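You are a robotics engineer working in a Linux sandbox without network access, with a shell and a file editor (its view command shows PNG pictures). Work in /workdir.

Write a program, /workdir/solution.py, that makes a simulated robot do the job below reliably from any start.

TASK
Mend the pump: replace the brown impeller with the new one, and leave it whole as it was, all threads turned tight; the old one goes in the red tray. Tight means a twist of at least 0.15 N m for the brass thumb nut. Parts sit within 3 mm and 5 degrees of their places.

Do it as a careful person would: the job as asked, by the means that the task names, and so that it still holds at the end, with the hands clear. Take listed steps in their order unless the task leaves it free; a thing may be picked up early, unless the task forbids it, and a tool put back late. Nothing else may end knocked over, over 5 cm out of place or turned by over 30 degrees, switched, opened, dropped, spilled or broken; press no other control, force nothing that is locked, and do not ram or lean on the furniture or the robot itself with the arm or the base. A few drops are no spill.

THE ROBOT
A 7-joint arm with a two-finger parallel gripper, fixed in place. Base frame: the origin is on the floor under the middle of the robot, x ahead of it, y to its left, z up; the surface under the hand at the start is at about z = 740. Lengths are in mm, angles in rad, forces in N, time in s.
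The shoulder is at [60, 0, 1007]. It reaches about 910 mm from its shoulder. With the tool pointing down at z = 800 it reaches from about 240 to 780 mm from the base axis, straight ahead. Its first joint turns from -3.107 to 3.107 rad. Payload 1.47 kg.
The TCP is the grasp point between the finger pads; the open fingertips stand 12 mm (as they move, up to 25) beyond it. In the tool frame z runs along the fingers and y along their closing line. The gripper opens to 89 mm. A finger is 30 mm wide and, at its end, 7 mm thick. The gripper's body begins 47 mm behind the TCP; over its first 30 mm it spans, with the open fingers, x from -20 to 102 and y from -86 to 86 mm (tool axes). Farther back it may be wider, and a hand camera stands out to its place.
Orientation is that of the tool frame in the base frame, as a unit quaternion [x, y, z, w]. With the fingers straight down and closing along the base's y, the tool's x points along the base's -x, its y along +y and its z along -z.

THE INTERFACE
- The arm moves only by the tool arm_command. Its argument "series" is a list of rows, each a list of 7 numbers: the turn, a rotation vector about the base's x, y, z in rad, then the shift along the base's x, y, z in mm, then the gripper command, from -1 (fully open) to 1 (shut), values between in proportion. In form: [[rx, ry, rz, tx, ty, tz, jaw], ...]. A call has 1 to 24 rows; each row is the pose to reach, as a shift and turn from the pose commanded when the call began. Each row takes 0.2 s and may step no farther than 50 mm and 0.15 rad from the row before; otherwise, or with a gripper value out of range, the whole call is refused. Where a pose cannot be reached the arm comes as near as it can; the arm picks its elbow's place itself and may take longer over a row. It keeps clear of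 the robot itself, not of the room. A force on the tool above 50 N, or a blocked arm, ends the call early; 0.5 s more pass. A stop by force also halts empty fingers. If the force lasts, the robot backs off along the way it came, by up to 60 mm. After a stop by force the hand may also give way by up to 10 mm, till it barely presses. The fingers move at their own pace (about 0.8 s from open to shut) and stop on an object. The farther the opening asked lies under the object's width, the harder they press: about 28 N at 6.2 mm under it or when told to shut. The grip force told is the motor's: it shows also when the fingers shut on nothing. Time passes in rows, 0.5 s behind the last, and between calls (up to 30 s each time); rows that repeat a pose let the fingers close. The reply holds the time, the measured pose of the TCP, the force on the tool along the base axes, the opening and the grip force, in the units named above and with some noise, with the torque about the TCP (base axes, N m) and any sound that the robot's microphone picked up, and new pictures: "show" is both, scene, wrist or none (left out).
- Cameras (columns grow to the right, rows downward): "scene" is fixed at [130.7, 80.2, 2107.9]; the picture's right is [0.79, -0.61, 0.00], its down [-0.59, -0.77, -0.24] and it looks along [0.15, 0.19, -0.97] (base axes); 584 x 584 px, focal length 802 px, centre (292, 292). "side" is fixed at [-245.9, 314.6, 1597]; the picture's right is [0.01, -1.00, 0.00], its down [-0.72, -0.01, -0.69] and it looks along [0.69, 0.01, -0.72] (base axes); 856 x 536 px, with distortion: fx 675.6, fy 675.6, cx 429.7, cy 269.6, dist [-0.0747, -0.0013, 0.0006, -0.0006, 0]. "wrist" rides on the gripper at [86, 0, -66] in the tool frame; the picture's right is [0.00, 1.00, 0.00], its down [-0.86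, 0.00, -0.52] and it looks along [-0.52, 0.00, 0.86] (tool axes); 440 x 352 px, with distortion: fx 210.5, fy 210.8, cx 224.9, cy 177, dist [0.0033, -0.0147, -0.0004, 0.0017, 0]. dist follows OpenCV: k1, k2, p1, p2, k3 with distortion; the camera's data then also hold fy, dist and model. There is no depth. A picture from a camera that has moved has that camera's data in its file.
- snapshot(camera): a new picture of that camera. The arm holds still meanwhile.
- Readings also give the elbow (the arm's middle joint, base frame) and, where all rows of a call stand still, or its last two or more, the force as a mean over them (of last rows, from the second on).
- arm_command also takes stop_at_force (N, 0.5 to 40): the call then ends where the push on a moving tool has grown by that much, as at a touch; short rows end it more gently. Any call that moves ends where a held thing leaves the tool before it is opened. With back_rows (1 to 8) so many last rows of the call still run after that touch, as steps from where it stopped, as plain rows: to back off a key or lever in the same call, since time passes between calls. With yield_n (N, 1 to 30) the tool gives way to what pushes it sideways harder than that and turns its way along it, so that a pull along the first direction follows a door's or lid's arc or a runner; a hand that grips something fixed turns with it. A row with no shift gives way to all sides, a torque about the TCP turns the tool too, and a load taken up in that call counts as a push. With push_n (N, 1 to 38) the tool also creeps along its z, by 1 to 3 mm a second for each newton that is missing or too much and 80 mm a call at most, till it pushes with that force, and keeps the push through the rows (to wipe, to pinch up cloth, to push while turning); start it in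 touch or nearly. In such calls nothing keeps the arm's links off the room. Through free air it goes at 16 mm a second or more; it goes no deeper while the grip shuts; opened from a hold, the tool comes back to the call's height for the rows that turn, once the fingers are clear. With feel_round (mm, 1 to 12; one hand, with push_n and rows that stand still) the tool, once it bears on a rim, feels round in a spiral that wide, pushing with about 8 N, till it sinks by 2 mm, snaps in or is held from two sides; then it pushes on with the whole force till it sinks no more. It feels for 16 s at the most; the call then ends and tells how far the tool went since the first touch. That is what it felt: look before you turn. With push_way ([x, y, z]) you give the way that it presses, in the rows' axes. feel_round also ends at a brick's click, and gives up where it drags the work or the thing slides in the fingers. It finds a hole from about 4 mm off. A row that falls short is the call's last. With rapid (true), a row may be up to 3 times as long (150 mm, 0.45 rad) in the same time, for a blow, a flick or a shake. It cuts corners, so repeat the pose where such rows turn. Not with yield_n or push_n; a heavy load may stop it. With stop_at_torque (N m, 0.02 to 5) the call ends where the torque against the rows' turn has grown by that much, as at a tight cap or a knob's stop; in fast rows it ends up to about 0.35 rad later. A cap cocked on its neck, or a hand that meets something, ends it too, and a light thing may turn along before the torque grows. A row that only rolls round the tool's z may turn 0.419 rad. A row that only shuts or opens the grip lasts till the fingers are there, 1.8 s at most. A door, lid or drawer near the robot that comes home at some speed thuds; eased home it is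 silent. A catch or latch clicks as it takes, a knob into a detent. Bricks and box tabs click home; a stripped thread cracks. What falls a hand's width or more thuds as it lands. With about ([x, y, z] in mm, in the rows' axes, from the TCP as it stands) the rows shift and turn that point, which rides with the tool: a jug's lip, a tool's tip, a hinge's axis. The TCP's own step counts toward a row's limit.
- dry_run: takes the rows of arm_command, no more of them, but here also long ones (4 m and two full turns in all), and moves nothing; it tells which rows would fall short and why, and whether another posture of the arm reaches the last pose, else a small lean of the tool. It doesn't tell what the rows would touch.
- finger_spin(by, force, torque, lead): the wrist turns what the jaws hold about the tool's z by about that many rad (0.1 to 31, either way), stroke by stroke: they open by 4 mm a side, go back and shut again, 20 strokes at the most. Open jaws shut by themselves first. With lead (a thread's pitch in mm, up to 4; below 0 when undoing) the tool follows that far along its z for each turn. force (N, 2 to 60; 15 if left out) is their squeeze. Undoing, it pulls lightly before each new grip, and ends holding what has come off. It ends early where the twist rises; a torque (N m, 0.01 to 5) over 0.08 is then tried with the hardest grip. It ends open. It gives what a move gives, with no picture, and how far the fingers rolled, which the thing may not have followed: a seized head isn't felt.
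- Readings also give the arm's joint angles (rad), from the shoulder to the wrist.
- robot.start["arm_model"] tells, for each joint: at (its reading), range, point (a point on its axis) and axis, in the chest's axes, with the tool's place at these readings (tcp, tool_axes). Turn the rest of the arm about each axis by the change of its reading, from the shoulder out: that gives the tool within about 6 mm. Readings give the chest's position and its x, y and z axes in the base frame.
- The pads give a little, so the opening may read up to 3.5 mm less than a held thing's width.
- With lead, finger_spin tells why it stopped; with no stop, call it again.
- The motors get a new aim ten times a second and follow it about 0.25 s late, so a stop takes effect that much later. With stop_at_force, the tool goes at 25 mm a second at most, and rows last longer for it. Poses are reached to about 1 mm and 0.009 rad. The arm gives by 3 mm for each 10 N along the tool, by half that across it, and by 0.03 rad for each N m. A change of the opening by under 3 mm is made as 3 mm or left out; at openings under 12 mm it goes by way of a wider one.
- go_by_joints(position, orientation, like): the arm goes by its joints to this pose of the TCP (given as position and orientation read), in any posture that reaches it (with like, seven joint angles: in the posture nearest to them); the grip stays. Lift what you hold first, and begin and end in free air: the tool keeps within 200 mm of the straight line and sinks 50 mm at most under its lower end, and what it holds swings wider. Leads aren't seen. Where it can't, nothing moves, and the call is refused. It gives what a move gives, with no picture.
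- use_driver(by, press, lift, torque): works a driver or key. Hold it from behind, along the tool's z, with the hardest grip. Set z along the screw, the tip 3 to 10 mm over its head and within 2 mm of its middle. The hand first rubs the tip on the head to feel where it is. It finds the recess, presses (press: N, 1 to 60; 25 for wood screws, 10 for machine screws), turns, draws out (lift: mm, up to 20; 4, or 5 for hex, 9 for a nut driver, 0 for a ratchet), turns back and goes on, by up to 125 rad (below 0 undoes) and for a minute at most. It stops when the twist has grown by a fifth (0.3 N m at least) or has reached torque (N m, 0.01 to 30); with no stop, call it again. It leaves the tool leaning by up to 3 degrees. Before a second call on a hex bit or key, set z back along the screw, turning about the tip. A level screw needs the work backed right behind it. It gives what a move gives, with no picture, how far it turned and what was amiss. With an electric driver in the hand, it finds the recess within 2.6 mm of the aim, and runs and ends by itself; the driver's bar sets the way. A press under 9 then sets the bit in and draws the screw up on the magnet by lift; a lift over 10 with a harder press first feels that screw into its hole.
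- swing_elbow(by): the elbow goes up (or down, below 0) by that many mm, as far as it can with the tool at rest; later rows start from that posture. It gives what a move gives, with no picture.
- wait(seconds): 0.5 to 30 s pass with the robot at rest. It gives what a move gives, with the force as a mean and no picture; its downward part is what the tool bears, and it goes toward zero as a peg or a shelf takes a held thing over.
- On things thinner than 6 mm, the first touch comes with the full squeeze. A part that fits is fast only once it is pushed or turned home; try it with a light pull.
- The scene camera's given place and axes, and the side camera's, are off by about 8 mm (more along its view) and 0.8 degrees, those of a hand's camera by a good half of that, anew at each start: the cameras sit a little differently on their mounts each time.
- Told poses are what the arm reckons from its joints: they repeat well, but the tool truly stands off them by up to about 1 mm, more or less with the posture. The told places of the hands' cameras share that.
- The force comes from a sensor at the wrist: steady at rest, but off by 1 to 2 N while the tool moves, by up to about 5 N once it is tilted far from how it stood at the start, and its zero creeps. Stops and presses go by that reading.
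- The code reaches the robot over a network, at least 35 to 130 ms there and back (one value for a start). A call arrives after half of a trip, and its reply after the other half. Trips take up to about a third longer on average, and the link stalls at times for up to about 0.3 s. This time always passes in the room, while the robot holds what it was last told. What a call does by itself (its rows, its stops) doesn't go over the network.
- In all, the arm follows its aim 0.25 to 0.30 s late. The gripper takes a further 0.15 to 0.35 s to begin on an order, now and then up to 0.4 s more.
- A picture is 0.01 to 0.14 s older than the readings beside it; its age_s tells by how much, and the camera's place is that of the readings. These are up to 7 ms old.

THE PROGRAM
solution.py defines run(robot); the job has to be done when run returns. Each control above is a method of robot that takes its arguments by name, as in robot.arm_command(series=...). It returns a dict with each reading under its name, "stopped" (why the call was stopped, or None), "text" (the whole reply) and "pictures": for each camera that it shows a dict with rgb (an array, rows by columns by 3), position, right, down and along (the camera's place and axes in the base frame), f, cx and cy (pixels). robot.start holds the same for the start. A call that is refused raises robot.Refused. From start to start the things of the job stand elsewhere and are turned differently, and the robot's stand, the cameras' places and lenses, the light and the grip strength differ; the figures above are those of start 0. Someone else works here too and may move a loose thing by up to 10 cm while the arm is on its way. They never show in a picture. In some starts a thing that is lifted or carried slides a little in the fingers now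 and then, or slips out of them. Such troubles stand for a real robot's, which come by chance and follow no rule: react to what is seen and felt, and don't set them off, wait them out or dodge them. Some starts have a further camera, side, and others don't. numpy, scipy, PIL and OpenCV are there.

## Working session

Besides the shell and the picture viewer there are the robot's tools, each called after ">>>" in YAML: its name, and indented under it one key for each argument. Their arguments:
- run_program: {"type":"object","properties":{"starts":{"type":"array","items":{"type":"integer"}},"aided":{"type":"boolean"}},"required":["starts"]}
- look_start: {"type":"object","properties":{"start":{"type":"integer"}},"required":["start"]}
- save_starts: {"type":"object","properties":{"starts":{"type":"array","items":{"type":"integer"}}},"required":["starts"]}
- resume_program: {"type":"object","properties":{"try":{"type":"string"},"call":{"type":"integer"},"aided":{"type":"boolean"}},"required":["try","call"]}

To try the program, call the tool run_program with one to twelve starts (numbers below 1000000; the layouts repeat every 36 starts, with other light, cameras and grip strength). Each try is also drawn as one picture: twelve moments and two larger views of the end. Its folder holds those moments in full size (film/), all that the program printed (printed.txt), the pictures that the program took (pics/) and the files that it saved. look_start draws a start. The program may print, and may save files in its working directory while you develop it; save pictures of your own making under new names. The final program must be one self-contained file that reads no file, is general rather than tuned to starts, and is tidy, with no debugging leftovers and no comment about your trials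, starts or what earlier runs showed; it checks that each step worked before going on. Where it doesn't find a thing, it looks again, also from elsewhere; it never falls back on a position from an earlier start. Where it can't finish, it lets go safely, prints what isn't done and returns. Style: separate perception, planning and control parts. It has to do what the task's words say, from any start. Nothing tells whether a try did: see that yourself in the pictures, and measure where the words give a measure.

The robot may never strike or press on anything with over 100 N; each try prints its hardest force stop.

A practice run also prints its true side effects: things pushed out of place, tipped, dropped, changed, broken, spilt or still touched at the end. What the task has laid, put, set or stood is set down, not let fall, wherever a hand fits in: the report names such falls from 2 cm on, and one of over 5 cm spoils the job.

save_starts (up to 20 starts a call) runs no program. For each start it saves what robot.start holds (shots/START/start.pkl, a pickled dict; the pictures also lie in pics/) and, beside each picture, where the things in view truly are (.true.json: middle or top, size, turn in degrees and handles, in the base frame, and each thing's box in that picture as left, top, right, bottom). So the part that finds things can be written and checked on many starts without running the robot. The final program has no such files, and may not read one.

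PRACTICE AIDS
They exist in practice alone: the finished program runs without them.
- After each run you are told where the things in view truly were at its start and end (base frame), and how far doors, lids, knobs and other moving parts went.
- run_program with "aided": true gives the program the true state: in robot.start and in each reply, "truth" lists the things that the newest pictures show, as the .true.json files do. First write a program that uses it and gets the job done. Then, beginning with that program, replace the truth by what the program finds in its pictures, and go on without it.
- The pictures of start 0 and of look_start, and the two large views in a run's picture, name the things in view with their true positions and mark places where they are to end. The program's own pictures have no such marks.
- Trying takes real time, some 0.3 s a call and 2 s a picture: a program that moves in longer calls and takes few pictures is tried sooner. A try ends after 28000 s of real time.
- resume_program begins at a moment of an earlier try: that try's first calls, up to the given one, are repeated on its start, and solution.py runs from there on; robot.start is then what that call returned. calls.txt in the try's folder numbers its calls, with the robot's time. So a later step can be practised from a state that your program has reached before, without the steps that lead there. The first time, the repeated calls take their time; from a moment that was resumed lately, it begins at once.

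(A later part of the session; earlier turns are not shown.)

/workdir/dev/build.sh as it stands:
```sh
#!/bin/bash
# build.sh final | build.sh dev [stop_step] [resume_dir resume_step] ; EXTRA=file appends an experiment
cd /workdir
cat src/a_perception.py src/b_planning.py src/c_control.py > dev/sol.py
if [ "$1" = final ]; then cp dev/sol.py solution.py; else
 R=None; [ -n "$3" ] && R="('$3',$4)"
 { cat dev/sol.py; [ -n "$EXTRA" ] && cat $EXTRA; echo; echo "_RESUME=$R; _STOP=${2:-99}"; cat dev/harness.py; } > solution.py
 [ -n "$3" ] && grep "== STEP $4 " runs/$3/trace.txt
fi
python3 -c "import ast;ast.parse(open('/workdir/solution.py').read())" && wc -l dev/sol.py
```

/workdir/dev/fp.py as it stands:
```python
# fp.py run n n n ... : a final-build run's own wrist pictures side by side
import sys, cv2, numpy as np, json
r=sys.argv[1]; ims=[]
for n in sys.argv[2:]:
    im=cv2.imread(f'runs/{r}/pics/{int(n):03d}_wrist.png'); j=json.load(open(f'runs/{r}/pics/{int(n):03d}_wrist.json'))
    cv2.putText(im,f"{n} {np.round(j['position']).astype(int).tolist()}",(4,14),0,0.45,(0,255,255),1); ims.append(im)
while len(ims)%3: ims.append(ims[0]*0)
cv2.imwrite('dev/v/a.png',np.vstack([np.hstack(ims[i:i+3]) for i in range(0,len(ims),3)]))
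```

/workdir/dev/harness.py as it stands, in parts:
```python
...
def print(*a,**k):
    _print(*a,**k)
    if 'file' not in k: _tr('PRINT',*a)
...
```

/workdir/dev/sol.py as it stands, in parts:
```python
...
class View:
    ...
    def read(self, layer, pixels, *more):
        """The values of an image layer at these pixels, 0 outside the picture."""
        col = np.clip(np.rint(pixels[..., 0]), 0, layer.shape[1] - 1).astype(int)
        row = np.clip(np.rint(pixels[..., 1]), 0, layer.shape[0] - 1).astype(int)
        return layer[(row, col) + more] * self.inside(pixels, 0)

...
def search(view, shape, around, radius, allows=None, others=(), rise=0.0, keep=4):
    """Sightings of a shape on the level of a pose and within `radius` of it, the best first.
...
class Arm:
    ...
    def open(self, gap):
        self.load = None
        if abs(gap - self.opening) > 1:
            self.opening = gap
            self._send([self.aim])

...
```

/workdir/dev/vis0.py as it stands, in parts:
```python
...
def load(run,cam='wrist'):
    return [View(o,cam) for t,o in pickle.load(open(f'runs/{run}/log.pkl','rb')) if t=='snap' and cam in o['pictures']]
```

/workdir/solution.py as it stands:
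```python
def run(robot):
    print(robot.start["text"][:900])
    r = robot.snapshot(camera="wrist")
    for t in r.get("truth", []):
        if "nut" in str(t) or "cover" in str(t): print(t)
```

```bash
cd /workdir && cp dev/final_047.py solution.py; cat dev/harness.py; cat dev/r1.py; cat dev/t.sh dev/sum.sh dev/ev2.sh; ls runs | sed 's/_start.*//' | uniq -c | tr '\n' ' '; df -h . | tail -1
```

```text
# ================= DEV HARNESS (not part of the final program) =================
import pickle as _pk, time as _time, sys as _sys, traceback as _tb, os as _os
np.set_printoptions(precision=2, suppress=True, linewidth=250)
_T=open('trace.txt','w'); _LOG=[]; _N=[0]; _TRUTH={}; _t0=_time.time()
def _tr(*a): print(*a,file=_T); _T.flush()
def _stack():
    f=_sys._getframe(2); out=[]
    while f:
        n=f.f_code.co_name
        if not n.startswith(('_','<')) and n not in('run','attempt','follow','call','wrapped','main') and f.f_code.co_filename==_stack.__code__.co_filename: out.append(n)
        f=f.f_back
    return '.'.join(out[::-1][-3:])
_LAST={}
def _moves(o):
    by={}
    for x in o.get('truth') or []:
        if 'centre' in x: by.setdefault(x['name'],[]).append(x)
    for n,xs in by.items():
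        for x in xs:
            c=np.array(x['centre']); old=_LAST.setdefault(n,[])
            if not any(np.linalg.norm(c-p)<6 and abs(x.get('tilt',0)-t)<5 for p,t in old[-3:]):
                _tr('     TRUE',n,c,x['yaw'],x.get('tilt')); old.append((c,x.get('tilt',0)))
class _Robot:
    def __init__(s,r): s._r=r; s.start=r.start; s.Refused=r.Refused; s.last=r.start
    def __getattr__(s,name):
        fn=getattr(s._r,name)
        def call(**kw):
            where=_stack()
            try: o=fn(**kw)
            except s.Refused as e: _tr('REFUSED',name,where,e,kw); raise
            _N[0]+=1
            for x in (o.get('truth') or []): _TRUTH.setdefault(x['name'],[]); _TRUTH[x['name']]=[y for y in o['truth'] if y['name']==x['name']]
            if name=='snapshot':
                _LOG.append((_N[0],where,{**s.last,**o})); _tr(_N[0],where,'PIC',len(_LOG)-1); _moves(o); return o
            s.last=o
            R=Rotation.from_quat(o['orientation']).as_matrix(); q=o['joint angles']
            ex=[l for l in o['text'].split('\n') if l and not l.startswith(('clock','position','orientation','ft_force','wrist_torque','finger_','joint','elbow','chest','stopped'))]
            op={k:v for k,v in kw.items() if k not in('series','position','orientation','like')}
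            _tr(_N[0],where,f"t={o['clock']:.1f} n={len(kw.get('series',[]))} p={o['position']} r={np.degrees(np.arctan2(R[1,0],R[0,0])):.1f} tl={np.degrees(np.arccos(min(1,-R[2,2]))):.1f} F={o['ft_force']} Tz={o['wrist_torque'][2]} g={o['finger_gap']}/{o['finger_force']} q={q[0]:.2f},{q[2]:.2f},{q[6]:.2f}".replace(', ',','),op or '',('STOP '+o['stopped'][:110]) if o['stopped'] else '',' | '.join(ex).replace('mean force: ','m')[:200])
            return o
        return call
def _S(s): return 'None' if s is None else f't{np.degrees(tilt_of(s.shape.rest)):.0f} {s.frame[:3,3]} yaw={np.degrees(yaw_of(s.frame)):.1f} tilt={np.degrees(tilt_of(s.frame)):.1f} e={s.edges:.2f} c={s.colour:.2f} sh={s.shown:.2f} S={s.score:.2f}'
_fit=fit
def fit(views,shape,frame,play,*a,**k):
    r=_fit(views,shape,frame,play,*a,**k); n=_sys._getframe(1).f_code.co_name
    if n not in('<listcomp>','<genexpr>','search','spot','locate','tell_rest','refit'): _tr('     fit',n,_S(r),'d',r.frame[:3,3]-frame[:3,3]); _FITS.append((len(_LOG)-1,n,shape,r.frame,views[-1].mount))
    return r
_FITS=[]
def _wrap(cls,name,show):
    f=getattr(cls,name,None)
    if f is None: return
    def wrapped(self,*a,**k):
        r=f(self,*a,**k); show(self,r,*a); return r
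    setattr(cls,name,wrapped)
_locate=locate
def locate(views,shape,*a):
    r=_locate(views,shape,*a)
    for x in r[:3]: _tr('     locate',_S(x))
    return r
_tell=tell_rest
def tell_rest(views,shapes,*a):
    rs=_tell(views,shapes,*a); done=[]
    for r in sorted(rs,key=lambda r:-r.evidence):
        if r.shape not in done and len(done)<2 and r.frame[2,3]>731: done.append(r.shape); _tr('     rest',_S(r),f'E={r.evidence:.0f}')
    return rs
def _spot(b,r,thing,view,*a):
    _tr('     spot',thing.name,_S(r),'' if r is None or thing.frame is None else f'd={apart(r.frame,thing.frame):.1f}')
    if r is not None: _FITS.append((len(_LOG)-1,'spot',b.shape_of(thing),r.frame,view.mount))
_wrap(Bench,'spot',_spot)
_wrap(Bench,'calibrate',lambda b,r:_tr('     mount',b.mount[:3,3],np.degrees(Rotation.from_matrix(b.mount[:3,:3]).as_rotvec()),'pump',b.pump.frame[:3,3],np.degrees(yaw_of(b.pump.frame))))
_wrap(Bench,'measure_held',lambda b,r,p,*a:_tr('     in_hand',p.name,p.in_hand[:3,3],round(np.degrees(yaw_of(p.in_hand)),2),round(np.degrees(tilt_of(p.in_hand)),2)))
_wrap(Repair,'grasp',lambda b,r,p,*a:_tr('     grasped',p.name,p.in_hand[:3,3],round(np.degrees(yaw_of(p.in_hand)),2)))
_wrap(Repair,'above_seat',lambda b,r,p:_tr('     above_seat',p.name,round(r,2),(b.arm.tool@p.in_hand)[:2,3]-b.bench.seat_of(p)[:2,3]))
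_print=print
def print(*a,**k):
    _print(*a,**k)
    if 'file' not in k: _tr('PRINT',*a)
_attempt=Repair.attempt
def _att(self,name,*a):
    names=[s[0] for s in self.steps()]; k=names.index(name) if name in names else 99
    if _RESUME and k<_RESUME[1]: return True
    if k>=_STOP and k!=99: raise SystemExit
    r=self.arm.robot; self.arm.robot=None
    import copy
    def dump(o):
        return {k:([x.__dict__ for x in v] if k=='views' else v.__dict__ if k=='ground' and v else v) for k,v in o.__dict__.items() if k not in('arm','bench','robot','shape','rests','parts','nuts','pump','tray','strainer','cover','old','new')}
    b=self.bench
    _pk.dump((_N[0],dump(self),dump(self.arm),dump(b),[dump(t) for t in (b.pump,b.tray,*b.parts)]),open(f'ck{k}.pkl','wb')); self.arm.robot=r
    _tr(f'===== STEP {k} {name} after call {_N[0]} real {_time.time()-_t0:.0f}s')
    return _attempt(self,name,*a)
Repair.attempt=_att
_init=Repair.__init__
def _ini(self,robot):
    _init(self,robot)
    if _RESUME:
        n,a,b,c,ts=_pk.load(open(f'/workdir/runs/{_RESUME[0]}/ck{_RESUME[1]}.pkl','rb')); _N[0]=n
        self.__dict__.update(a); self.arm.__dict__.update(b); self.bench.__dict__.update(c)
        vs=[View.__new__(View) for _ in c['views']]
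        for v,d in zip(vs,c['views']): v.__dict__.update(d)
        self.bench.views=vs
        if c['ground']: self.bench.ground=Ground.__new__(Ground); self.bench.ground.__dict__.update(c['ground'])
        for t,d in zip((self.bench.pump,self.bench.tray,*self.bench.parts),ts): t.__dict__.update(d)
Repair.__init__=_ini
_run=run
def run(robot):
    r=_Robot(robot)
    try: _run(r)
    except SystemExit: pass
    except Exception: _tr(_tb.format_exc()); _print(_tb.format_exc()[-900:])
    _tr('END',_N[0],f'real {_time.time()-_t0:.0f}s',__import__('resource').getrusage(0).ru_maxrss//1024,'MB')
    _pk.dump((_LOG,[(i,n,s.__dict__,f,m) for i,n,s,f,m in _FITS]),open('log.pkl','wb'))
_wrap(Repair,'parking',lambda b,r,p:_tr('     parking',p.name,None if r is None else (r[:3,3],round(np.degrees(yaw_of(r))))))
# r1.py : all rests tried on logged pictures
import sys,pickle,time,numpy as np,cv2
sys.path.insert(0,'dev'); import sol as S
np.set_printoptions(precision=1,suppress=True,linewidth=200)
R={'nut':S.NUT_RESTS,'strainer':S.STRAINER_RESTS,'new':S.NEW_RESTS,'brown':S.OLD_RESTS,'cover':[S.COVER]}
_c={}
def load(run):
    if run not in _c: _c.clear(); _c[run]=pickle.load(open(f'runs/{run}/log.pkl','rb'))
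    return _c[run]
def view(run,call):
    L,F=load(run); n,w,o=min((l for l in L if 'wrist' in l[2]['pictures']),key=lambda l:abs(l[0]-call))
    T=S.pose(*o['position']); T[:3,:3]=S.Rotation.from_quat(o['orientation']).as_matrix()
    v=S.View(o['pictures']['wrist'],F[-1][4],[(T,S.finger_solids(o['finger_gap']))]); v.o=o; v.n=n; return v
def truth(v,name):
    xs=[x for x in v.o['truth'] if name in x['name'] and 'centre' in x]
    return min(xs,key=lambda x:np.linalg.norm(np.array(x['centre'])-v.o['position']))
def crop(v,seen,half=35):
    p=S.apply(seen.frame,(0,0,seen.shape.height/2)); px=v.project(p); r=half*v.focal[0]/((p-v.camera[:3,3])@v.camera[:3,2]); k=110/r
    M=np.array([[k,0,110-px[0]*k],[0,k,110-px[1]*k]]); im=cv2.warpAffine(np.asarray(v.o['pictures']['wrist']['rgb'])[...,::-1],M,(220,220),flags=cv2.INTER_CUBIC)
    _,pix,nor=S.visible_edges(v,seen.shape,seen.frame,()); off,st=v.find_edges(pix,nor,2); hit=S.ramp(np.abs(off),1.5,.8)*S.ramp(st,1,4)
    for q,h in zip(pix,hit): cv2.circle(im,tuple(np.rint((q-px)*k+110).astype(int).tolist()),1,(0,255,0) if h>.5 else (0,0,255),-1)
    return im
def D(s): return f"t{np.degrees(S.tilt_of(s.shape.rest)):3.0f} {s.frame[:3,3]} y{np.degrees(S.yaw_of(s.frame)):4.0f} e{s.edges:.2f} c{s.colour:.2f} sh{s.shown:.2f} S{s.score:.2f} E{s.evidence:.0f}"
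if __name__=='__main__':
    run,name=sys.argv[1:3]; V=[view(run,int(c)) for c in sys.argv[3].split(',')]; x=truth(V[0],name); print(x['centre'],x['yaw'],x.get('tilt'))
    g=S.pose(x['centre'][0]+10,x['centre'][1]-20,743); rows=[]
    for sh in R[name]:
        t=time.time(); f=S.search(V[0],sh,g,140,rise=4); 
        if not f: print('none'); continue
        ff=S.best_first(S.fit(V,sh,a.frame,S.sliding(sh,rise=4),(),(8,5,3,2,1.5)) for a in f)
        print(D(f[0]),'|',D(ff[0]),f'{time.time()-t:.1f}s'); rows.append(np.vstack([crop(v,ff[0],20 if name=='nut' else 38) for v in V]))
    cv2.imwrite('dev/v/a.png',np.hstack(rows))
#!/bin/bash
# t.sh run from_call to_call : compact trace by call numbers
awk -v a="$2" -v b="$3" '/^[0-9]+ /{n=$1} n>=a && n<=b' runs/$1/trace.txt | grep -v "fit refit\| locate\| PIC " | sed 's/STOP stopped in row \([0-9]*\): the force on the tool changed.*asked; th/STOP\1 /; s/stop_at_force/saf/; s/ tl=0\.[0-5]//; s/ Tz=[^ ]*//; s/ t=[0-9.]*//; s/  */ /g; s/^\([0-9]*\) [a-z_]*\.\([a-z_]*\.[a-z_]*\)/\1 \2/; s/, /,/g; s/'"'"'//g; s/out of reach,approached as far as the arm can/SHORT/; s/|* *stops so far: [0-9]*//; s/m\[[^]]*\]//; s/\(\.[0-9]\)[0-9]*\([] ]\)/\1\2/g' | cut -c1-${W:-170}
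#!/bin/bash
# sum.sh NNN : torque stops, snaps, mishaps of a harness batch
for r in runs/$1_start*; do echo "${r#runs/} tq$(grep -c 'screw_on.screw.*torque asked' $r/trace.txt) snap$(grep -c snap $r/trace.txt) $(grep -c Traceback $r/trace.txt) $(awk '/^[0-9]+ /{n=$1} /^PRINT/{printf "%s ",n}' $r/trace.txt)"; done
#!/bin/bash
# ev2.sh run from_step : events incl. truth above the pump, with call numbers
awk -v s="$2" '/^===== STEP/{k=$3} /^[0-9]+ /{n=$1} k>=s && /STEP|PRINT|  rest|TRUE|Error|REFUSED/{ if(/  rest/){if(p)next;p=1}else p=0; if(/TRUE/ && $NF<3 && /(9[0-9][0-9]|878|887|866|814)\.\]/)next; if(/TRUE/&&/(leaflet|tray|scrap|cover)/)next; if(/PRINT|rest/)print n":"$0; else print}' runs/$1/trace.txt | sed 's/  */ /g; s/===== //; s/after call.*$//; s/\(\.[0-9]\)[0-9]\([] ]\)/\1\2/g; s/PRINT While trying to [^:]*://; s/brass thumb //; s/ e=.* S=/ S=/; s/the fingers met something on their way.*/MET/; s/the [a-z ]* is not where it was./NW/; s/\. / /g; s/\.\]/]/' | cut -c1-100 | awk '/STEP/{printf "\n%s",$0;next}{printf " |%s",$0}END{print ""}'
      1 004       1 005       1 006       1 007       1 008       1 009       1 010       1 011       1 012       1 013       1 014       1 015       2 016       2 017       4 018       1 019       4 020       4 021      12 022      10 023       2 024       6 025       6 026       6 027      10 028       6 029       4 030       8 031       8 032       8 033       8 034      10 035      10 036       8 037      10 038      10 039      10 040      10 041      10 045       8 046      10 047       1 048 /dev/vda        252G   24G   58G  30% /
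```

```bash
cd /workdir && python3 - <<'E'
import glob,re,collections
H=collections.defaultdict(list)
for f in sorted(glob.glob('runs/0[234]*_start*/trace.txt')):
    L=open(f).read().split('\n')
    for i,l in enumerate(L):
        m=re.match(r'\s+above_seat (.*?) (-?[\d.]+) \[',l)
        if m and re.match(r'\d+ .*insert\.touch',L[i-1]):
            H[m.group(1)].append((float(m.group(2)),f[5:17]))
for k,v in H.items():
    c=collections.Counter(round(x*2)/2 for x,_ in v); print(k,sorted(c.items()))
print([ (x,f) for x,f in H['thumb nut'] if x>6.9 or x<5])
E
grep -h "in_hand thumb" runs/0[34]*/trace.txt | awk '{gsub(/[][]/," "); printf "%.0f\n",$6*2}' | sort -n | uniq -c | awk '{printf "%.1f:%d ",$2/2,$1}'
```

```text
new impeller [(0.5, 5), (1.0, 11), (1.5, 25), (2.0, 21), (2.5, 5), (3.0, 1), (3.5, 1), (9.0, 1), (9.5, 2), (11.0, 1), (11.5, 1), (13.0, 3), (13.5, 1), (14.5, 3), (15.0, 1), (15.5, 4), (16.0, 2), (16.5, 4), (17.0, 14), (17.5, 19), (18.0, 26), (18.5, 20), (19.0, 6), (19.5, 8), (20.0, 2), (20.5, 7)]
cover [(-1.0, 2), (-0.5, 8), (0.0, 55), (0.5, 26), (1.0, 2), (14.5, 1), (17.0, 6), (17.5, 6)]
thumb nut [(-2.5, 1), (5.5, 5), (6.0, 21), (6.5, 69), (7.0, 60), (7.5, 11), (8.0, 4), (8.5, 10), (9.0, 8), (9.5, 22), (10.0, 19), (10.5, 16), (11.0, 14), (11.5, 4), (12.0, 5), (12.5, 2), (13.0, 4)]
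strainer [(0.0, 2), (0.5, 8), (1.0, 40), (1.5, 26), (2.0, 4), (11.5, 1), (16.0, 2), (16.5, 4), (17.0, 6), (17.5, 7), (18.0, 5), (18.5, 1), (19.0, 2), (20.0, 7), (20.5, 20), (21.0, 3)]
[(10.7, '021_start2/t'), (10.7, '021_start2/t'), (9.3, '021_start2/t'), (9.4, '021_start2/t'), (9.7, '021_start2/t'), (10.7, '021_start2/t'), (7.17, '023_start13/'), (-2.74, '023_start14/'), (9.72, '023_start15/'), (10.82, '023_start15/'), (9.82, '023_start15/'), (9.82, '023_start15/'), (10.92, '023_start15/'), (11.12, '023_start15/'), (8.14, '023_start16/'), (7.02, '023_start19/'), (10.66, '023_start21/'), (9.79, '023_start21/'), (9.79, '023_start21/'), (7.91, '028_start27/'), (7.24, '028_start28/'), (7.36, '028_start31/'), (8.73, '028_start32/'), (9.33, '028_start32/'), (10.39, '028_start33/'), (10.39, '028_start33/'), (10.97, '028_start33/'), (10.47, '028_start33/'), (9.91, '029_start23/'), (11.21, '029_start23/'), (7.29, '029_start34/'), (7.18, '035_start100'), (8.53, '035_start101'), (12.31, '035_start103'), (8.71, '035_start103'), (10.91, '035_start103'), (12.21, '035_start103'), (12.21, '035_start103'), (11.21, '035_start103'), (7.0, '035_start108'), (8.67, '035_start109'), (8.97, '035_start109'), (11.15, '036_start102'), (11.25, '036_start102'), (12.35, '036_start102'), (12.25, '036_start102'), (9.85, '036_start102'), (7.45, '036_start102'), (7.25, '036_start103'), (7.03, '036_start103'), (10.7, '036_start106'), (10.5, '036_start106'), (11.7, '036_start106'), (10.9, '036_start106'), (8.5, '036_start106'), (9.28, '036_start14/'), (9.38, '036_start14/'), (7.01, '036_start14/'), (7.07, '036_start25/'), (7.43, '036_start28/'), (11.21, '036_start28/'), (10.81, '036_start28/'), (7.11, '036_start28/'), (7.81, '036_start29/'), (7.36, '036_start29/'), (7.1, '036_start5/t'), (10.1, '036_start5/t'),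 (10.1, '036_start5/t'), (7.38, '037_start110'), (6.91, '037_start116'), (7.29, '037_start116'), (9.57, '038_start120'), (9.72, '038_start120'), (9.42, '038_start120'), (10.72, '038_start121'), (9.72, '038_start121'), (10.46, '038_start122'), (9.56, '038_start122'), (9.28, '038_start124'), (9.88, '038_start124'), (9.87, '038_start125'), (7.17, '038_start125'), (7.46, '038_start126'), (10.0, '038_start127'), (10.4, '038_start127'), (7.01, '038_start128'), (9.43, '038_start129'), (9.13, '038_start129'), (7.1, '040_start130'), (7.12, '040_start132'), (10.05, '040_start133'), (9.65, '040_start133'), (12.12, '040_start134'), (11.72, '040_start134'), (12.92, '040_start134'), (13.02, '040_start134'), (12.92, '040_start134'), (7.72, '040_start134'), (7.1, '040_start135'), (8.37, '040_start136'), (6.91, '040_start137'), (9.88, '040_start138'), (11.38, '040_start138'), (9.78, '040_start138'), (9.28, '040_start138'), (10.58, '040_start138'), (11.28, '040_start138'), (12.95, '040_start138'), (8.45, '040_start138'), (9.92, '041_start141'), (9.62, '041_start141'), (8.82, '041_start141'), (8.62, '041_start141'), (9.72, '041_start141'), (9.72, '041_start141'), (9.5, '041_start141'), (10.5, '041_start141'), (7.48, '041_start142'), (10.04, '041_start142'), (7.15, '041_start143'), (9.98, '041_start143'), (9.08, '041_start143'), (7.01, '041_start144'), (7.17, '041_start145'), (7.03, '041_start146'), (7.98, '041_start147'), (6.99, '041_start147'), (7.09, '041_start148'), (6.91, '045_start100'), (7.17, '045_start100'), (7.08, '045_start132'), (8.72, '045_start139'), (9.47, '045_start139'), (7.21, '045_start140'), (7.09, '045_start819'), (10.47, '045_start819'), (7.17, '045_start819'), (8.76, '046_start153'), (8.36, '046_start153'), (9.89, '046_start154'), (10.99, '046_start154'), (8.79, '046_start154'),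 (8.99, '046_start154'), (10.09, '046_start154'), (10.89, '046_start154'), (6.93, '046_start156'), (9.55, '046_start157'), (11.75, '046_start157'), (7.55, '046_start157'), (8.95, '046_start157'), (10.35, '046_start157')]
28.0:2 28.5:19 29.0:66 29.5:25 30.0:6 30.5:1 31.0:1 31.5:1 32.0:3 32.5:3 33.0:3 33.5:1 
```

```bash
cd /workdir && python3 - <<'E'
import glob,re
for run,val in (('040_start136','8.37'),('040_start138','8.45'),('041_start147','7.98'),('046_start153','8.36'),('040_start134','7.72'),('045_start140','7.21')):
    L=open(f'runs/{run}/trace.txt').read().split('\n')
    i=[k for k,l in enumerate(L) if f'above_seat thumb nut {val} ' in l][0]
    j=max(k for k in range(i) if 'in_hand' in L[k])
    print('==',run)
    n=0
    for l in L[j:i+40]:
        if re.search(r'in_hand|above_seat|insert\.touch|leave|screw_on\.screw|TRUE brass|grasp\.grip',l):
            l=re.sub(r' t=\S+| r=\S+| tl=\S+| q=\S+| Tz=\S+|\{.*\}|STOP.*','',l); print('  ',l[:150])
            if 'screw_on.screw' in l: break
E
```

```text
== 040_start136
        in_hand thumb nut [-1.74 -0.35 33.23] 90.16 179.84
   427 insert.touch.rise n=16 p=[289.5,496.9,912.3] F=[0.6,0.2,-0.7] g=22.8/27.4  
        above_seat thumb nut 8.37 [-0.07 -0.61]
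        above_seat thumb nut 8.37 [-0.07 -0.61]
   428 screw_on.leave.open n=1 p=[289.3,497.1,912.7] F=[0.0,0.3,0.0] g=36.0/0.0   m[0.28, 0.44, -0.18]
   429 screw_on.leave.rise n=5 p=[289.2,497.4,935.8] F=[0.1,0.4,-0.4] g=36.0/0.1   
        TRUE brass thumb nut [290. 497. 884.] 130.0 0
   437 grasp.grip.open n=1 p=[289.0,496.0,906.4] F=[2.1,0.0,-0.2] g=22.8/27.6   m[0.97, 0.13, -0.01]
   438 screw_on.screw n=0 p=[289.8,496.6,904.4] F=[0.2,0.3,-0.3] g=34.8/0.1   m[0.09, 0.44, -0.34] | fingers rolled: 18.151 | strokes: 7
== 040_start138
        in_hand thumb nut [-0.47  0.29 28.75] 90.09 179.77
   328 insert.touch.rise n=16 p=[425.3,549.7,912.5] F=[-0.3,0.3,0.1] g=22.4/28.2  
        above_seat thumb nut 12.95 [0.69 1.5 ]
   330 insert.touch.rise n=16 p=[425.1,548.4,908.0] F=[-1.1,1.3,0.3] g=22.4/27.9  
        above_seat thumb nut 8.45 [0.4 0.1]
        above_seat thumb nut 8.45 [0.4 0.1]
   331 screw_on.leave.open n=1 p=[425.4,548.1,907.8] F=[-0.4,0.2,0.0] g=35.7/0.1   m[-0.55, 0.51, -0.01]
   332 screw_on.leave.rise n=5 p=[425.2,547.5,930.7] F=[-0.2,0.1,-0.3] g=35.7/0.1   
        TRUE brass thumb nut [423. 547. 884.] -55.0 0
   340 grasp.grip.open n=1 p=[423.9,547.4,905.4] F=[-1.0,0.9,0.4] g=22.4/28.2   m[-0.69, 0.51, 0.15]
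   341 screw_on.screw n=0 p=[422.8,547.2,903.5] F=[-0.6,0.0,-0.1] g=34.6/0.0   m[-0.56, 0.06, -0.17] | fingers rolled: 18.5 | strokes: 7
== 041_start147
        in_hand thumb nut [ 0.23  0.13 29.32] 89.82 180.0
   207 insert.touch.rise n=16 p=[317.5,536.9,907.8] F=[0.7,1.1,-0.4] g=22.7/28.1  
        above_seat thumb nut 7.98 [-0.04  0.54]
        above_seat thumb nut 7.98 [-0.04  0.54]
   208 screw_on.leave.open n=1 p=[317.4,536.9,908.7] F=[0.9,0.1,0.8] g=35.9/0.0   m[0.59, 0.39, 0.17]
   209 screw_on.leave.rise n=5 p=[317.5,536.9,932.0] F=[0.4,0.2,0.6] g=35.9/0.1   
        TRUE brass thumb nut [317. 537. 884.] 133.0 0
   217 grasp.grip.open n=1 p=[317.2,535.7,906.6] F=[-0.6,1.5,1.1] g=22.7/27.3   m[0.23, 0.85, 0.93]
   218 screw_on.screw n=0 p=[318.0,537.1,903.5] F=[0.6,-0.1,1.0] g=34.8/0.1   m[0.63, -0.17, 0.99] | fingers rolled: 18.151 | strokes: 7
== 046_start153
        in_hand thumb nut [ 0.32 -0.27 29.45] -89.81 179.74
   697 insert.touch.rise n=16 p=[247.6,612.8,909.5] F=[-0.2,-2.4,-0.5] g=22.4/27.8  
        above_seat thumb nut 8.76 [-0.11 -0.35]
   699 insert.touch.rise n=16 p=[247.8,612.6,909.1] F=[-0.1,-1.2,-0.5] g=22.4/28.3  
        above_seat thumb nut 8.36 [ 0.12 -0.47]
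        above_seat thumb nut 8.36 [ 0.12 -0.47]
   700 screw_on.leave.open n=1 p=[248.2,612.3,910.8] F=[0.1,-0.6,0.6] g=35.5/0.0   m[0.2, -0.47, 0.42]
   701 screw_on.leave.rise n=5 p=[248.1,612.2,934.3] F=[0.2,-0.8,0.2] g=35.5/0.0   
        TRUE brass thumb nut [247. 612. 884.] 0.0 0
   709 grasp.grip.open n=1 p=[248.1,613.0,907.7] F=[0.3,-0.9,0.5] g=22.4/28.2   m[0.18, -0.64, 0.51]
   710 screw_on.screw n=0 p=[246.9,613.2,905.4] F=[0.4,-0.6,0.7] g=34.4/0.0   m[0.43, -0.59, 0.6] | fingers rolled: 18.151 | strokes: 7
== 040_start134
        in_hand thumb nut [ 0.18 -0.11 29.08] 89.89 179.89
   287 insert.touch.rise n=16 p=[422.9,549.3,913.0] F=[0.8,0.8,0.8] g=22.3/28.1  
        above_seat thumb nut 12.12 [0.47 0.11]
   289 insert.touch.rise n=16 p=[423.4,549.2,912.6] F=[1.1,1.1,0.5] g=22.3/27.9  
        above_seat thumb nut 11.72 [0.97 0.01]
   291 insert.touch.rise n=16 p=[422.4,548.3,913.8] F=[-0.3,-0.1,0.7] g=22.3/28.1  
        above_seat thumb nut 12.92 [-0.06 -0.96]
   293 insert.touch.rise n=16 p=[420.8,549.6,913.9] F=[0.1,0.0,0.5] g=22.3/27.3  
        above_seat thumb nut 13.02 [-1.66  0.34]
   295 insert.touch.rise n=16 p=[421.4,550.0,913.8] F=[-0.1,-0.3,0.6] g=22.3/28.0  
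        above_seat thumb nut 12.92 [-1.06  0.74]
   297 insert.touch.rise n=16 p=[423.4,549.6,908.6] F=[0.2,-0.4,0.1] g=22.3/27.7  
        above_seat thumb nut 7.72 [0.96 0.28]
        above_seat thumb nut 7.72 [0.96 0.28]
   298 screw_on.leave.open n=1 p=[422.7,550.2,908.7] F=[-0.4,-0.4,-0.2] g=35.7/0.0   m[0.14, -0.3, -0.11]
   299 screw_on.leave.rise n=5 p=[422.6,549.5,932.0] F=[-0.1,-0.1,-0.1] g=35.7/0.1   
        TRUE brass thumb nut [423. 548. 884.] -61.0 0
   307 grasp.grip.open n=1 p=[422.6,549.1,907.5] F=[1.7,-1.9,0.2] g=22.0/28.2   m[0.71, -1.06, 0.33]
   308 screw_on.screw n=0 p=[423.5,549.0,903.6] F=[0.0,0.0,0.6] g=34.5/0.1   m[0.1, 0.09, 0.5] | fingers rolled: 18.5 | strokes: 7Traceback (most recent call last):
  File "<stdin>", line 3, in <module>
FileNotFoundError: [Errno 2] No such file or directory: 'runs/045_start140/trace.txt'
```

```bash
cd /workdir && dev/build.sh dev
```

```text
1862 dev/sol.py
```

>>> run_program:
  starts: [212,215]
  aided: true

```text
start 212: the program ran to its end; ended at 1466 s after 356 calls; force stops 0; side effects: none; picture: runs/049_start212/film.png
truly, at the start (base frame, mm): grey pump cover middle [463.0, 534.0, 878.0], turned -45.0 degrees; new impeller middle [427.0, 420.0, 761.0], turned -140.0 degrees; brass thumb nut middle [424.0, 573.0, 878.0], turned -45.0 degrees; brass thumb nut middle [503.0, 494.0, 878.0], turned -45.0 degrees; black strainer middle [463.0, 534.0, 887.0], turned -45.0 degrees; pump scrap top [562.0, 367.0, 750.0], turned -131.0 degrees; red tray middle [562.0, 367.0, 755.0], turned -131.0 degrees; blue cooler pump middle [470.0, 540.0, 814.0], turned -45.0 degrees; grey tray middle [491.0, 506.0, 747.0], turned -45.0 degrees
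truly, at the end (base frame, mm): grey pump cover middle [464.0, 537.0, 878.0], turned -45.0 degrees; new impeller middle [464.0, 537.0, 866.0], turned -46.0 degrees; brass thumb nut middle [424.0, 576.0, 878.0], turned -75.0 degrees; brass thumb nut middle [503.0, 497.0, 878.0], turned -159.0 degrees; black strainer middle [464.0, 537.0, 887.0], turned -87.0 degrees; brown impeller middle [561.0, 369.0, 765.0], turned -20.0 degrees; pump scrap top [563.0, 368.0, 750.0], turned -131.0 degrees; red tray middle [563.0, 368.0, 755.0], turned -131.0 degrees; blue cooler pump middle [470.0, 543.0, 814.0], turned -45.0 degrees; grey tray middle [492.0, 506.0, 747.0], turned -45.0 degrees; pump leaflet middle [699.0, 710.0, 873.0], turned -48.0 degrees
While trying to take off the strainer: the part slipped out of the fingers.
While trying to screw on the first nut: the part slipped out of the fingers.

start 215: the program ran to its end; ended at 1279 s after 295 calls; force stops 0; side effects: none; picture: runs/049_start215/film.png
truly, at the start (base frame, mm): grey pump cover middle [428.0, 499.0, 878.0], turned -45.0 degrees; new impeller middle [544.0, 313.0, 761.0], turned 36.0 degrees; brass thumb nut middle [388.0, 538.0, 878.0], turned -45.0 degrees; brass thumb nut middle [467.0, 459.0, 878.0], turned -45.0 degrees; black strainer middle [428.0, 499.0, 887.0], turned -45.0 degrees; pump scrap top [598.0, 414.0, 750.0], turned -45.0 degrees; blue cooler pump middle [434.0, 505.0, 814.0], turned -45.0 degrees
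truly, at the end (base frame, mm): grey pump cover middle [428.0, 502.0, 878.0], turned -45.0 degrees; new impeller middle [428.0, 502.0, 866.0], turned 15.0 degrees; brass thumb nut middle [388.0, 542.0, 878.0], turned 118.0 degrees; brass thumb nut middle [467.0, 462.0, 878.0], turned -63.0 degrees; black strainer middle [428.0, 502.0, 887.0], turned -44.0 degrees; brown impeller middle [598.0, 412.0, 765.0], turned -45.0 degrees; pump scrap top [598.0, 414.0, 750.0], turned -45.0 degrees; red tray middle [598.0, 414.0, 755.0], turned -45.0 degrees; blue cooler pump middle [434.0, 508.0, 814.0], turned -45.0 degrees; grey tray middle [456.0, 471.0, 747.0], turned -45.0 degrees; pump leaflet middle [667.0, 702.0, 873.0], turned -51.0 degrees
```

```bash
cd /workdir && cp dev/final_047.py solution.py; ls runs/047_start215/pics | grep png | sed 's/_wrist.png//' | tr '\n' ' '; echo; awk '{printf "%s:%s ",$1,substr($4,1,4)}' runs/047_start215/calls.txt | cut -c1-10; grep -c . runs/047_start215/calls.txt; python3 - <<'E'
import json,glob
for f in sorted(glob.glob('/workdir/runs/047_start215/pics/*wrist.json')):
    j=json.load(open(f)); n=int(f.split('/')[-1][:3])
    if 125<n<330: print(n,[round(x) for x in j['position']],end='; ')
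E
```

```text
000_scene.png 000_side.png 000 001_scene.png 002_side.png 005 008 011 013 016 018 021 029 032 034 037 039 041 044 048 052 062 072 075 093 100 104 121 130 133 141 149 152 159 166 168 170 172 176 184 200 202 206 212 215 217 219 221 224 228 230 234 242 248 255 258 260 262 264 268 271 273 277 285 292 294 298 305 311 314 328 330 333 341 347 350 363 365 369 377 394 396 
1:snap 2:s
357
130 [447, 517, 1004]; 133 [490, 559, 998]; 141 [182, 726, 888]; 149 [447, 516, 996]; 152 [490, 559, 991]; 159 [617, 430, 1010]; 166 [616, 430, 996]; 168 [616, 430, 996]; 170 [446, 517, 996]; 172 [562, 331, 996]; 176 [579, 392, 889]; 184 [488, 560, 986]; 200 [446, 516, 996]; 202 [250, 674, 995]; 206 [182, 726, 874]; 212 [447, 518, 996]; 215 [173, 697, 995]; 217 [225, 632, 996]; 219 [302, 664, 995]; 221 [314, 724, 996]; 224 [254, 758, 864]; 228 [359, 722, 865]; 230 [314, 724, 996]; 234 [321, 784, 889]; 242 [501, 487, 1010]; 248 [186, 710, 906]; 255 [449, 517, 996]; 258 [170, 693, 996]; 260 [222, 628, 996]; 262 [299, 659, 995]; 264 [246, 670, 996]; 268 [190, 728, 865]; 271 [297, 701, 866]; 273 [247, 669, 996]; 277 [314, 649, 874]; 285 [490, 560, 991]; 292 [446, 518, 1004]; 294 [362, 634, 1004]; 298 [294, 687, 871]; 305 [449, 599, 988]; 311 [447, 517, 1006]; 314 [450, 600, 1001]; 328 [447, 517, 1004]; 
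```

```bash
cd /workdir && python3 dev/fp.py 047_start215 141 202 206 212 221 230 234 242 248 264 277 285
```

```text
(no output)
```

View /workdir/dev/v/a.png

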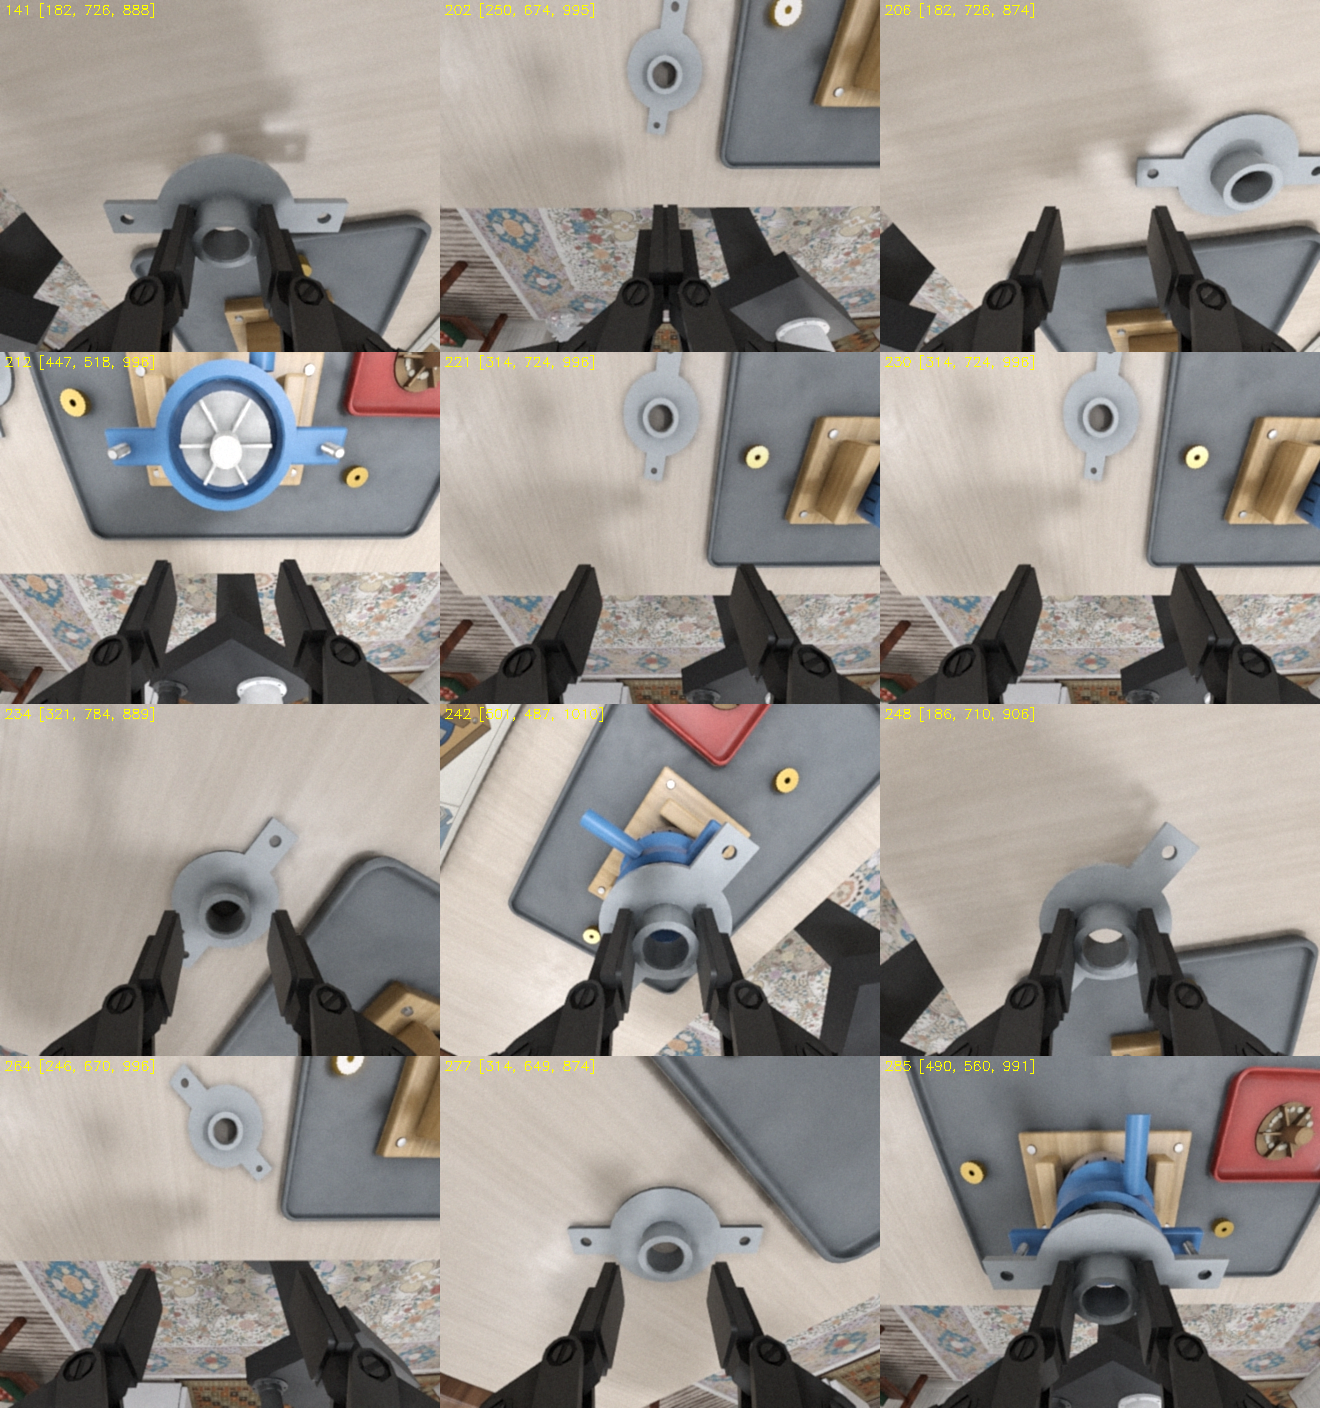

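```bash
cd /workdir && cat > solution.py <<'E'
def show(robot, r, tag):
    t = robot.snapshot(camera="wrist").get("truth", [])
    print(tag, r["clock"], r["position"], r["orientation"], r["ft_force"], r["finger_gap"], r["stopped"], [(x["centre"], x["tilt"]) for x in t if "nut" in x["name"] and x["centre"][0] > 480], [x["centre"] for x in t if "cover" in x["name"]])
def run(robot):
    jaw = 1 - 11 / 44.5
    show(robot, robot.start, "start")
    for k in range(2):
        show(robot, robot.arm_command(series=[[0] * 6 + [jaw]] * 12, push_n=6, yield_n=2), "push")
E
```

```text
(no output)
```

>>> resume_program:
  try: "047_start212"
  call: 352
  aided: true

```text
start 212: the program ran to its end; ended at 1380 s after 5 calls; force stops 0; side effects: pump nut1 is still touched; picture: runs/050_start212/film.png
truly, at the start (base frame, mm): grey pump cover middle [463.0, 534.0, 878.0], turned -45.0 degrees; new impeller middle [427.0, 420.0, 761.0], turned -140.0 degrees; brass thumb nut middle [424.0, 573.0, 878.0], turned -45.0 degrees; brass thumb nut middle [503.0, 494.0, 878.0], turned -45.0 degrees; black strainer middle [463.0, 534.0, 887.0], turned -45.0 degrees; pump scrap top [562.0, 367.0, 750.0], turned -131.0 degrees; red tray middle [562.0, 367.0, 755.0], turned -131.0 degrees; blue cooler pump middle [470.0, 540.0, 814.0], turned -45.0 degrees; grey tray middle [491.0, 506.0, 747.0], turned -45.0 degrees
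truly, at the end (base frame, mm): grey pump cover middle [466.0, 538.0, 878.0], turned -47.0 degrees; new impeller middle [466.0, 537.0, 866.0], turned -107.0 degrees; brass thumb nut middle [428.0, 578.0, 878.0], turned 129.0 degrees; brass thumb nut middle [504.0, 496.0, 884.0], turned 120.0 degrees; black strainer middle [667.0, 299.0, 756.0], turned -45.0 degrees; brown impeller middle [563.0, 369.0, 765.0], turned -44.0 degrees; pump scrap top [562.0, 368.0, 750.0], turned -131.0 degrees; blue cooler pump middle [473.0, 543.0, 814.0], turned -47.0 degrees; grey tray middle [492.0, 506.0, 747.0], turned -45.0 degrees; red tray middle [562.0, 368.0, 755.0], turned -131.0 degrees; pump leaflet middle [699.0, 710.0, 873.0], turned -48.0 degrees
start 1373.5 [503.7, 495.7, 909.5] [0.933, 0.361, -0.001, 0.001] [-0.4, 0.8, 0.0] 22.3 stopped in row 8: the force on the tool changed by as much as was asked; the commanded pose now lies on the row's line, as far along as the tool got [([504.0, 496.0, 888.0], 0)] [[466.0, 537.0, 878.0]]
push 1376.7 [503.8, 496.0, 906.1] [0.933, 0.361, 0.001, 0.0] [-0.4, -0.2, 6.2] 22.3 None [([504.0, 496.0, 884.0], 0)] [[466.0, 538.0, 878.0]]
push 1379.9 [503.7, 496.1, 906.0] [0.933, 0.361, 0.002, 0.0] [-0.4, -0.3, 6.1] 22.3 None [([504.0, 496.0, 884.0], 0)] [[466.0, 538.0, 878.0]]
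```

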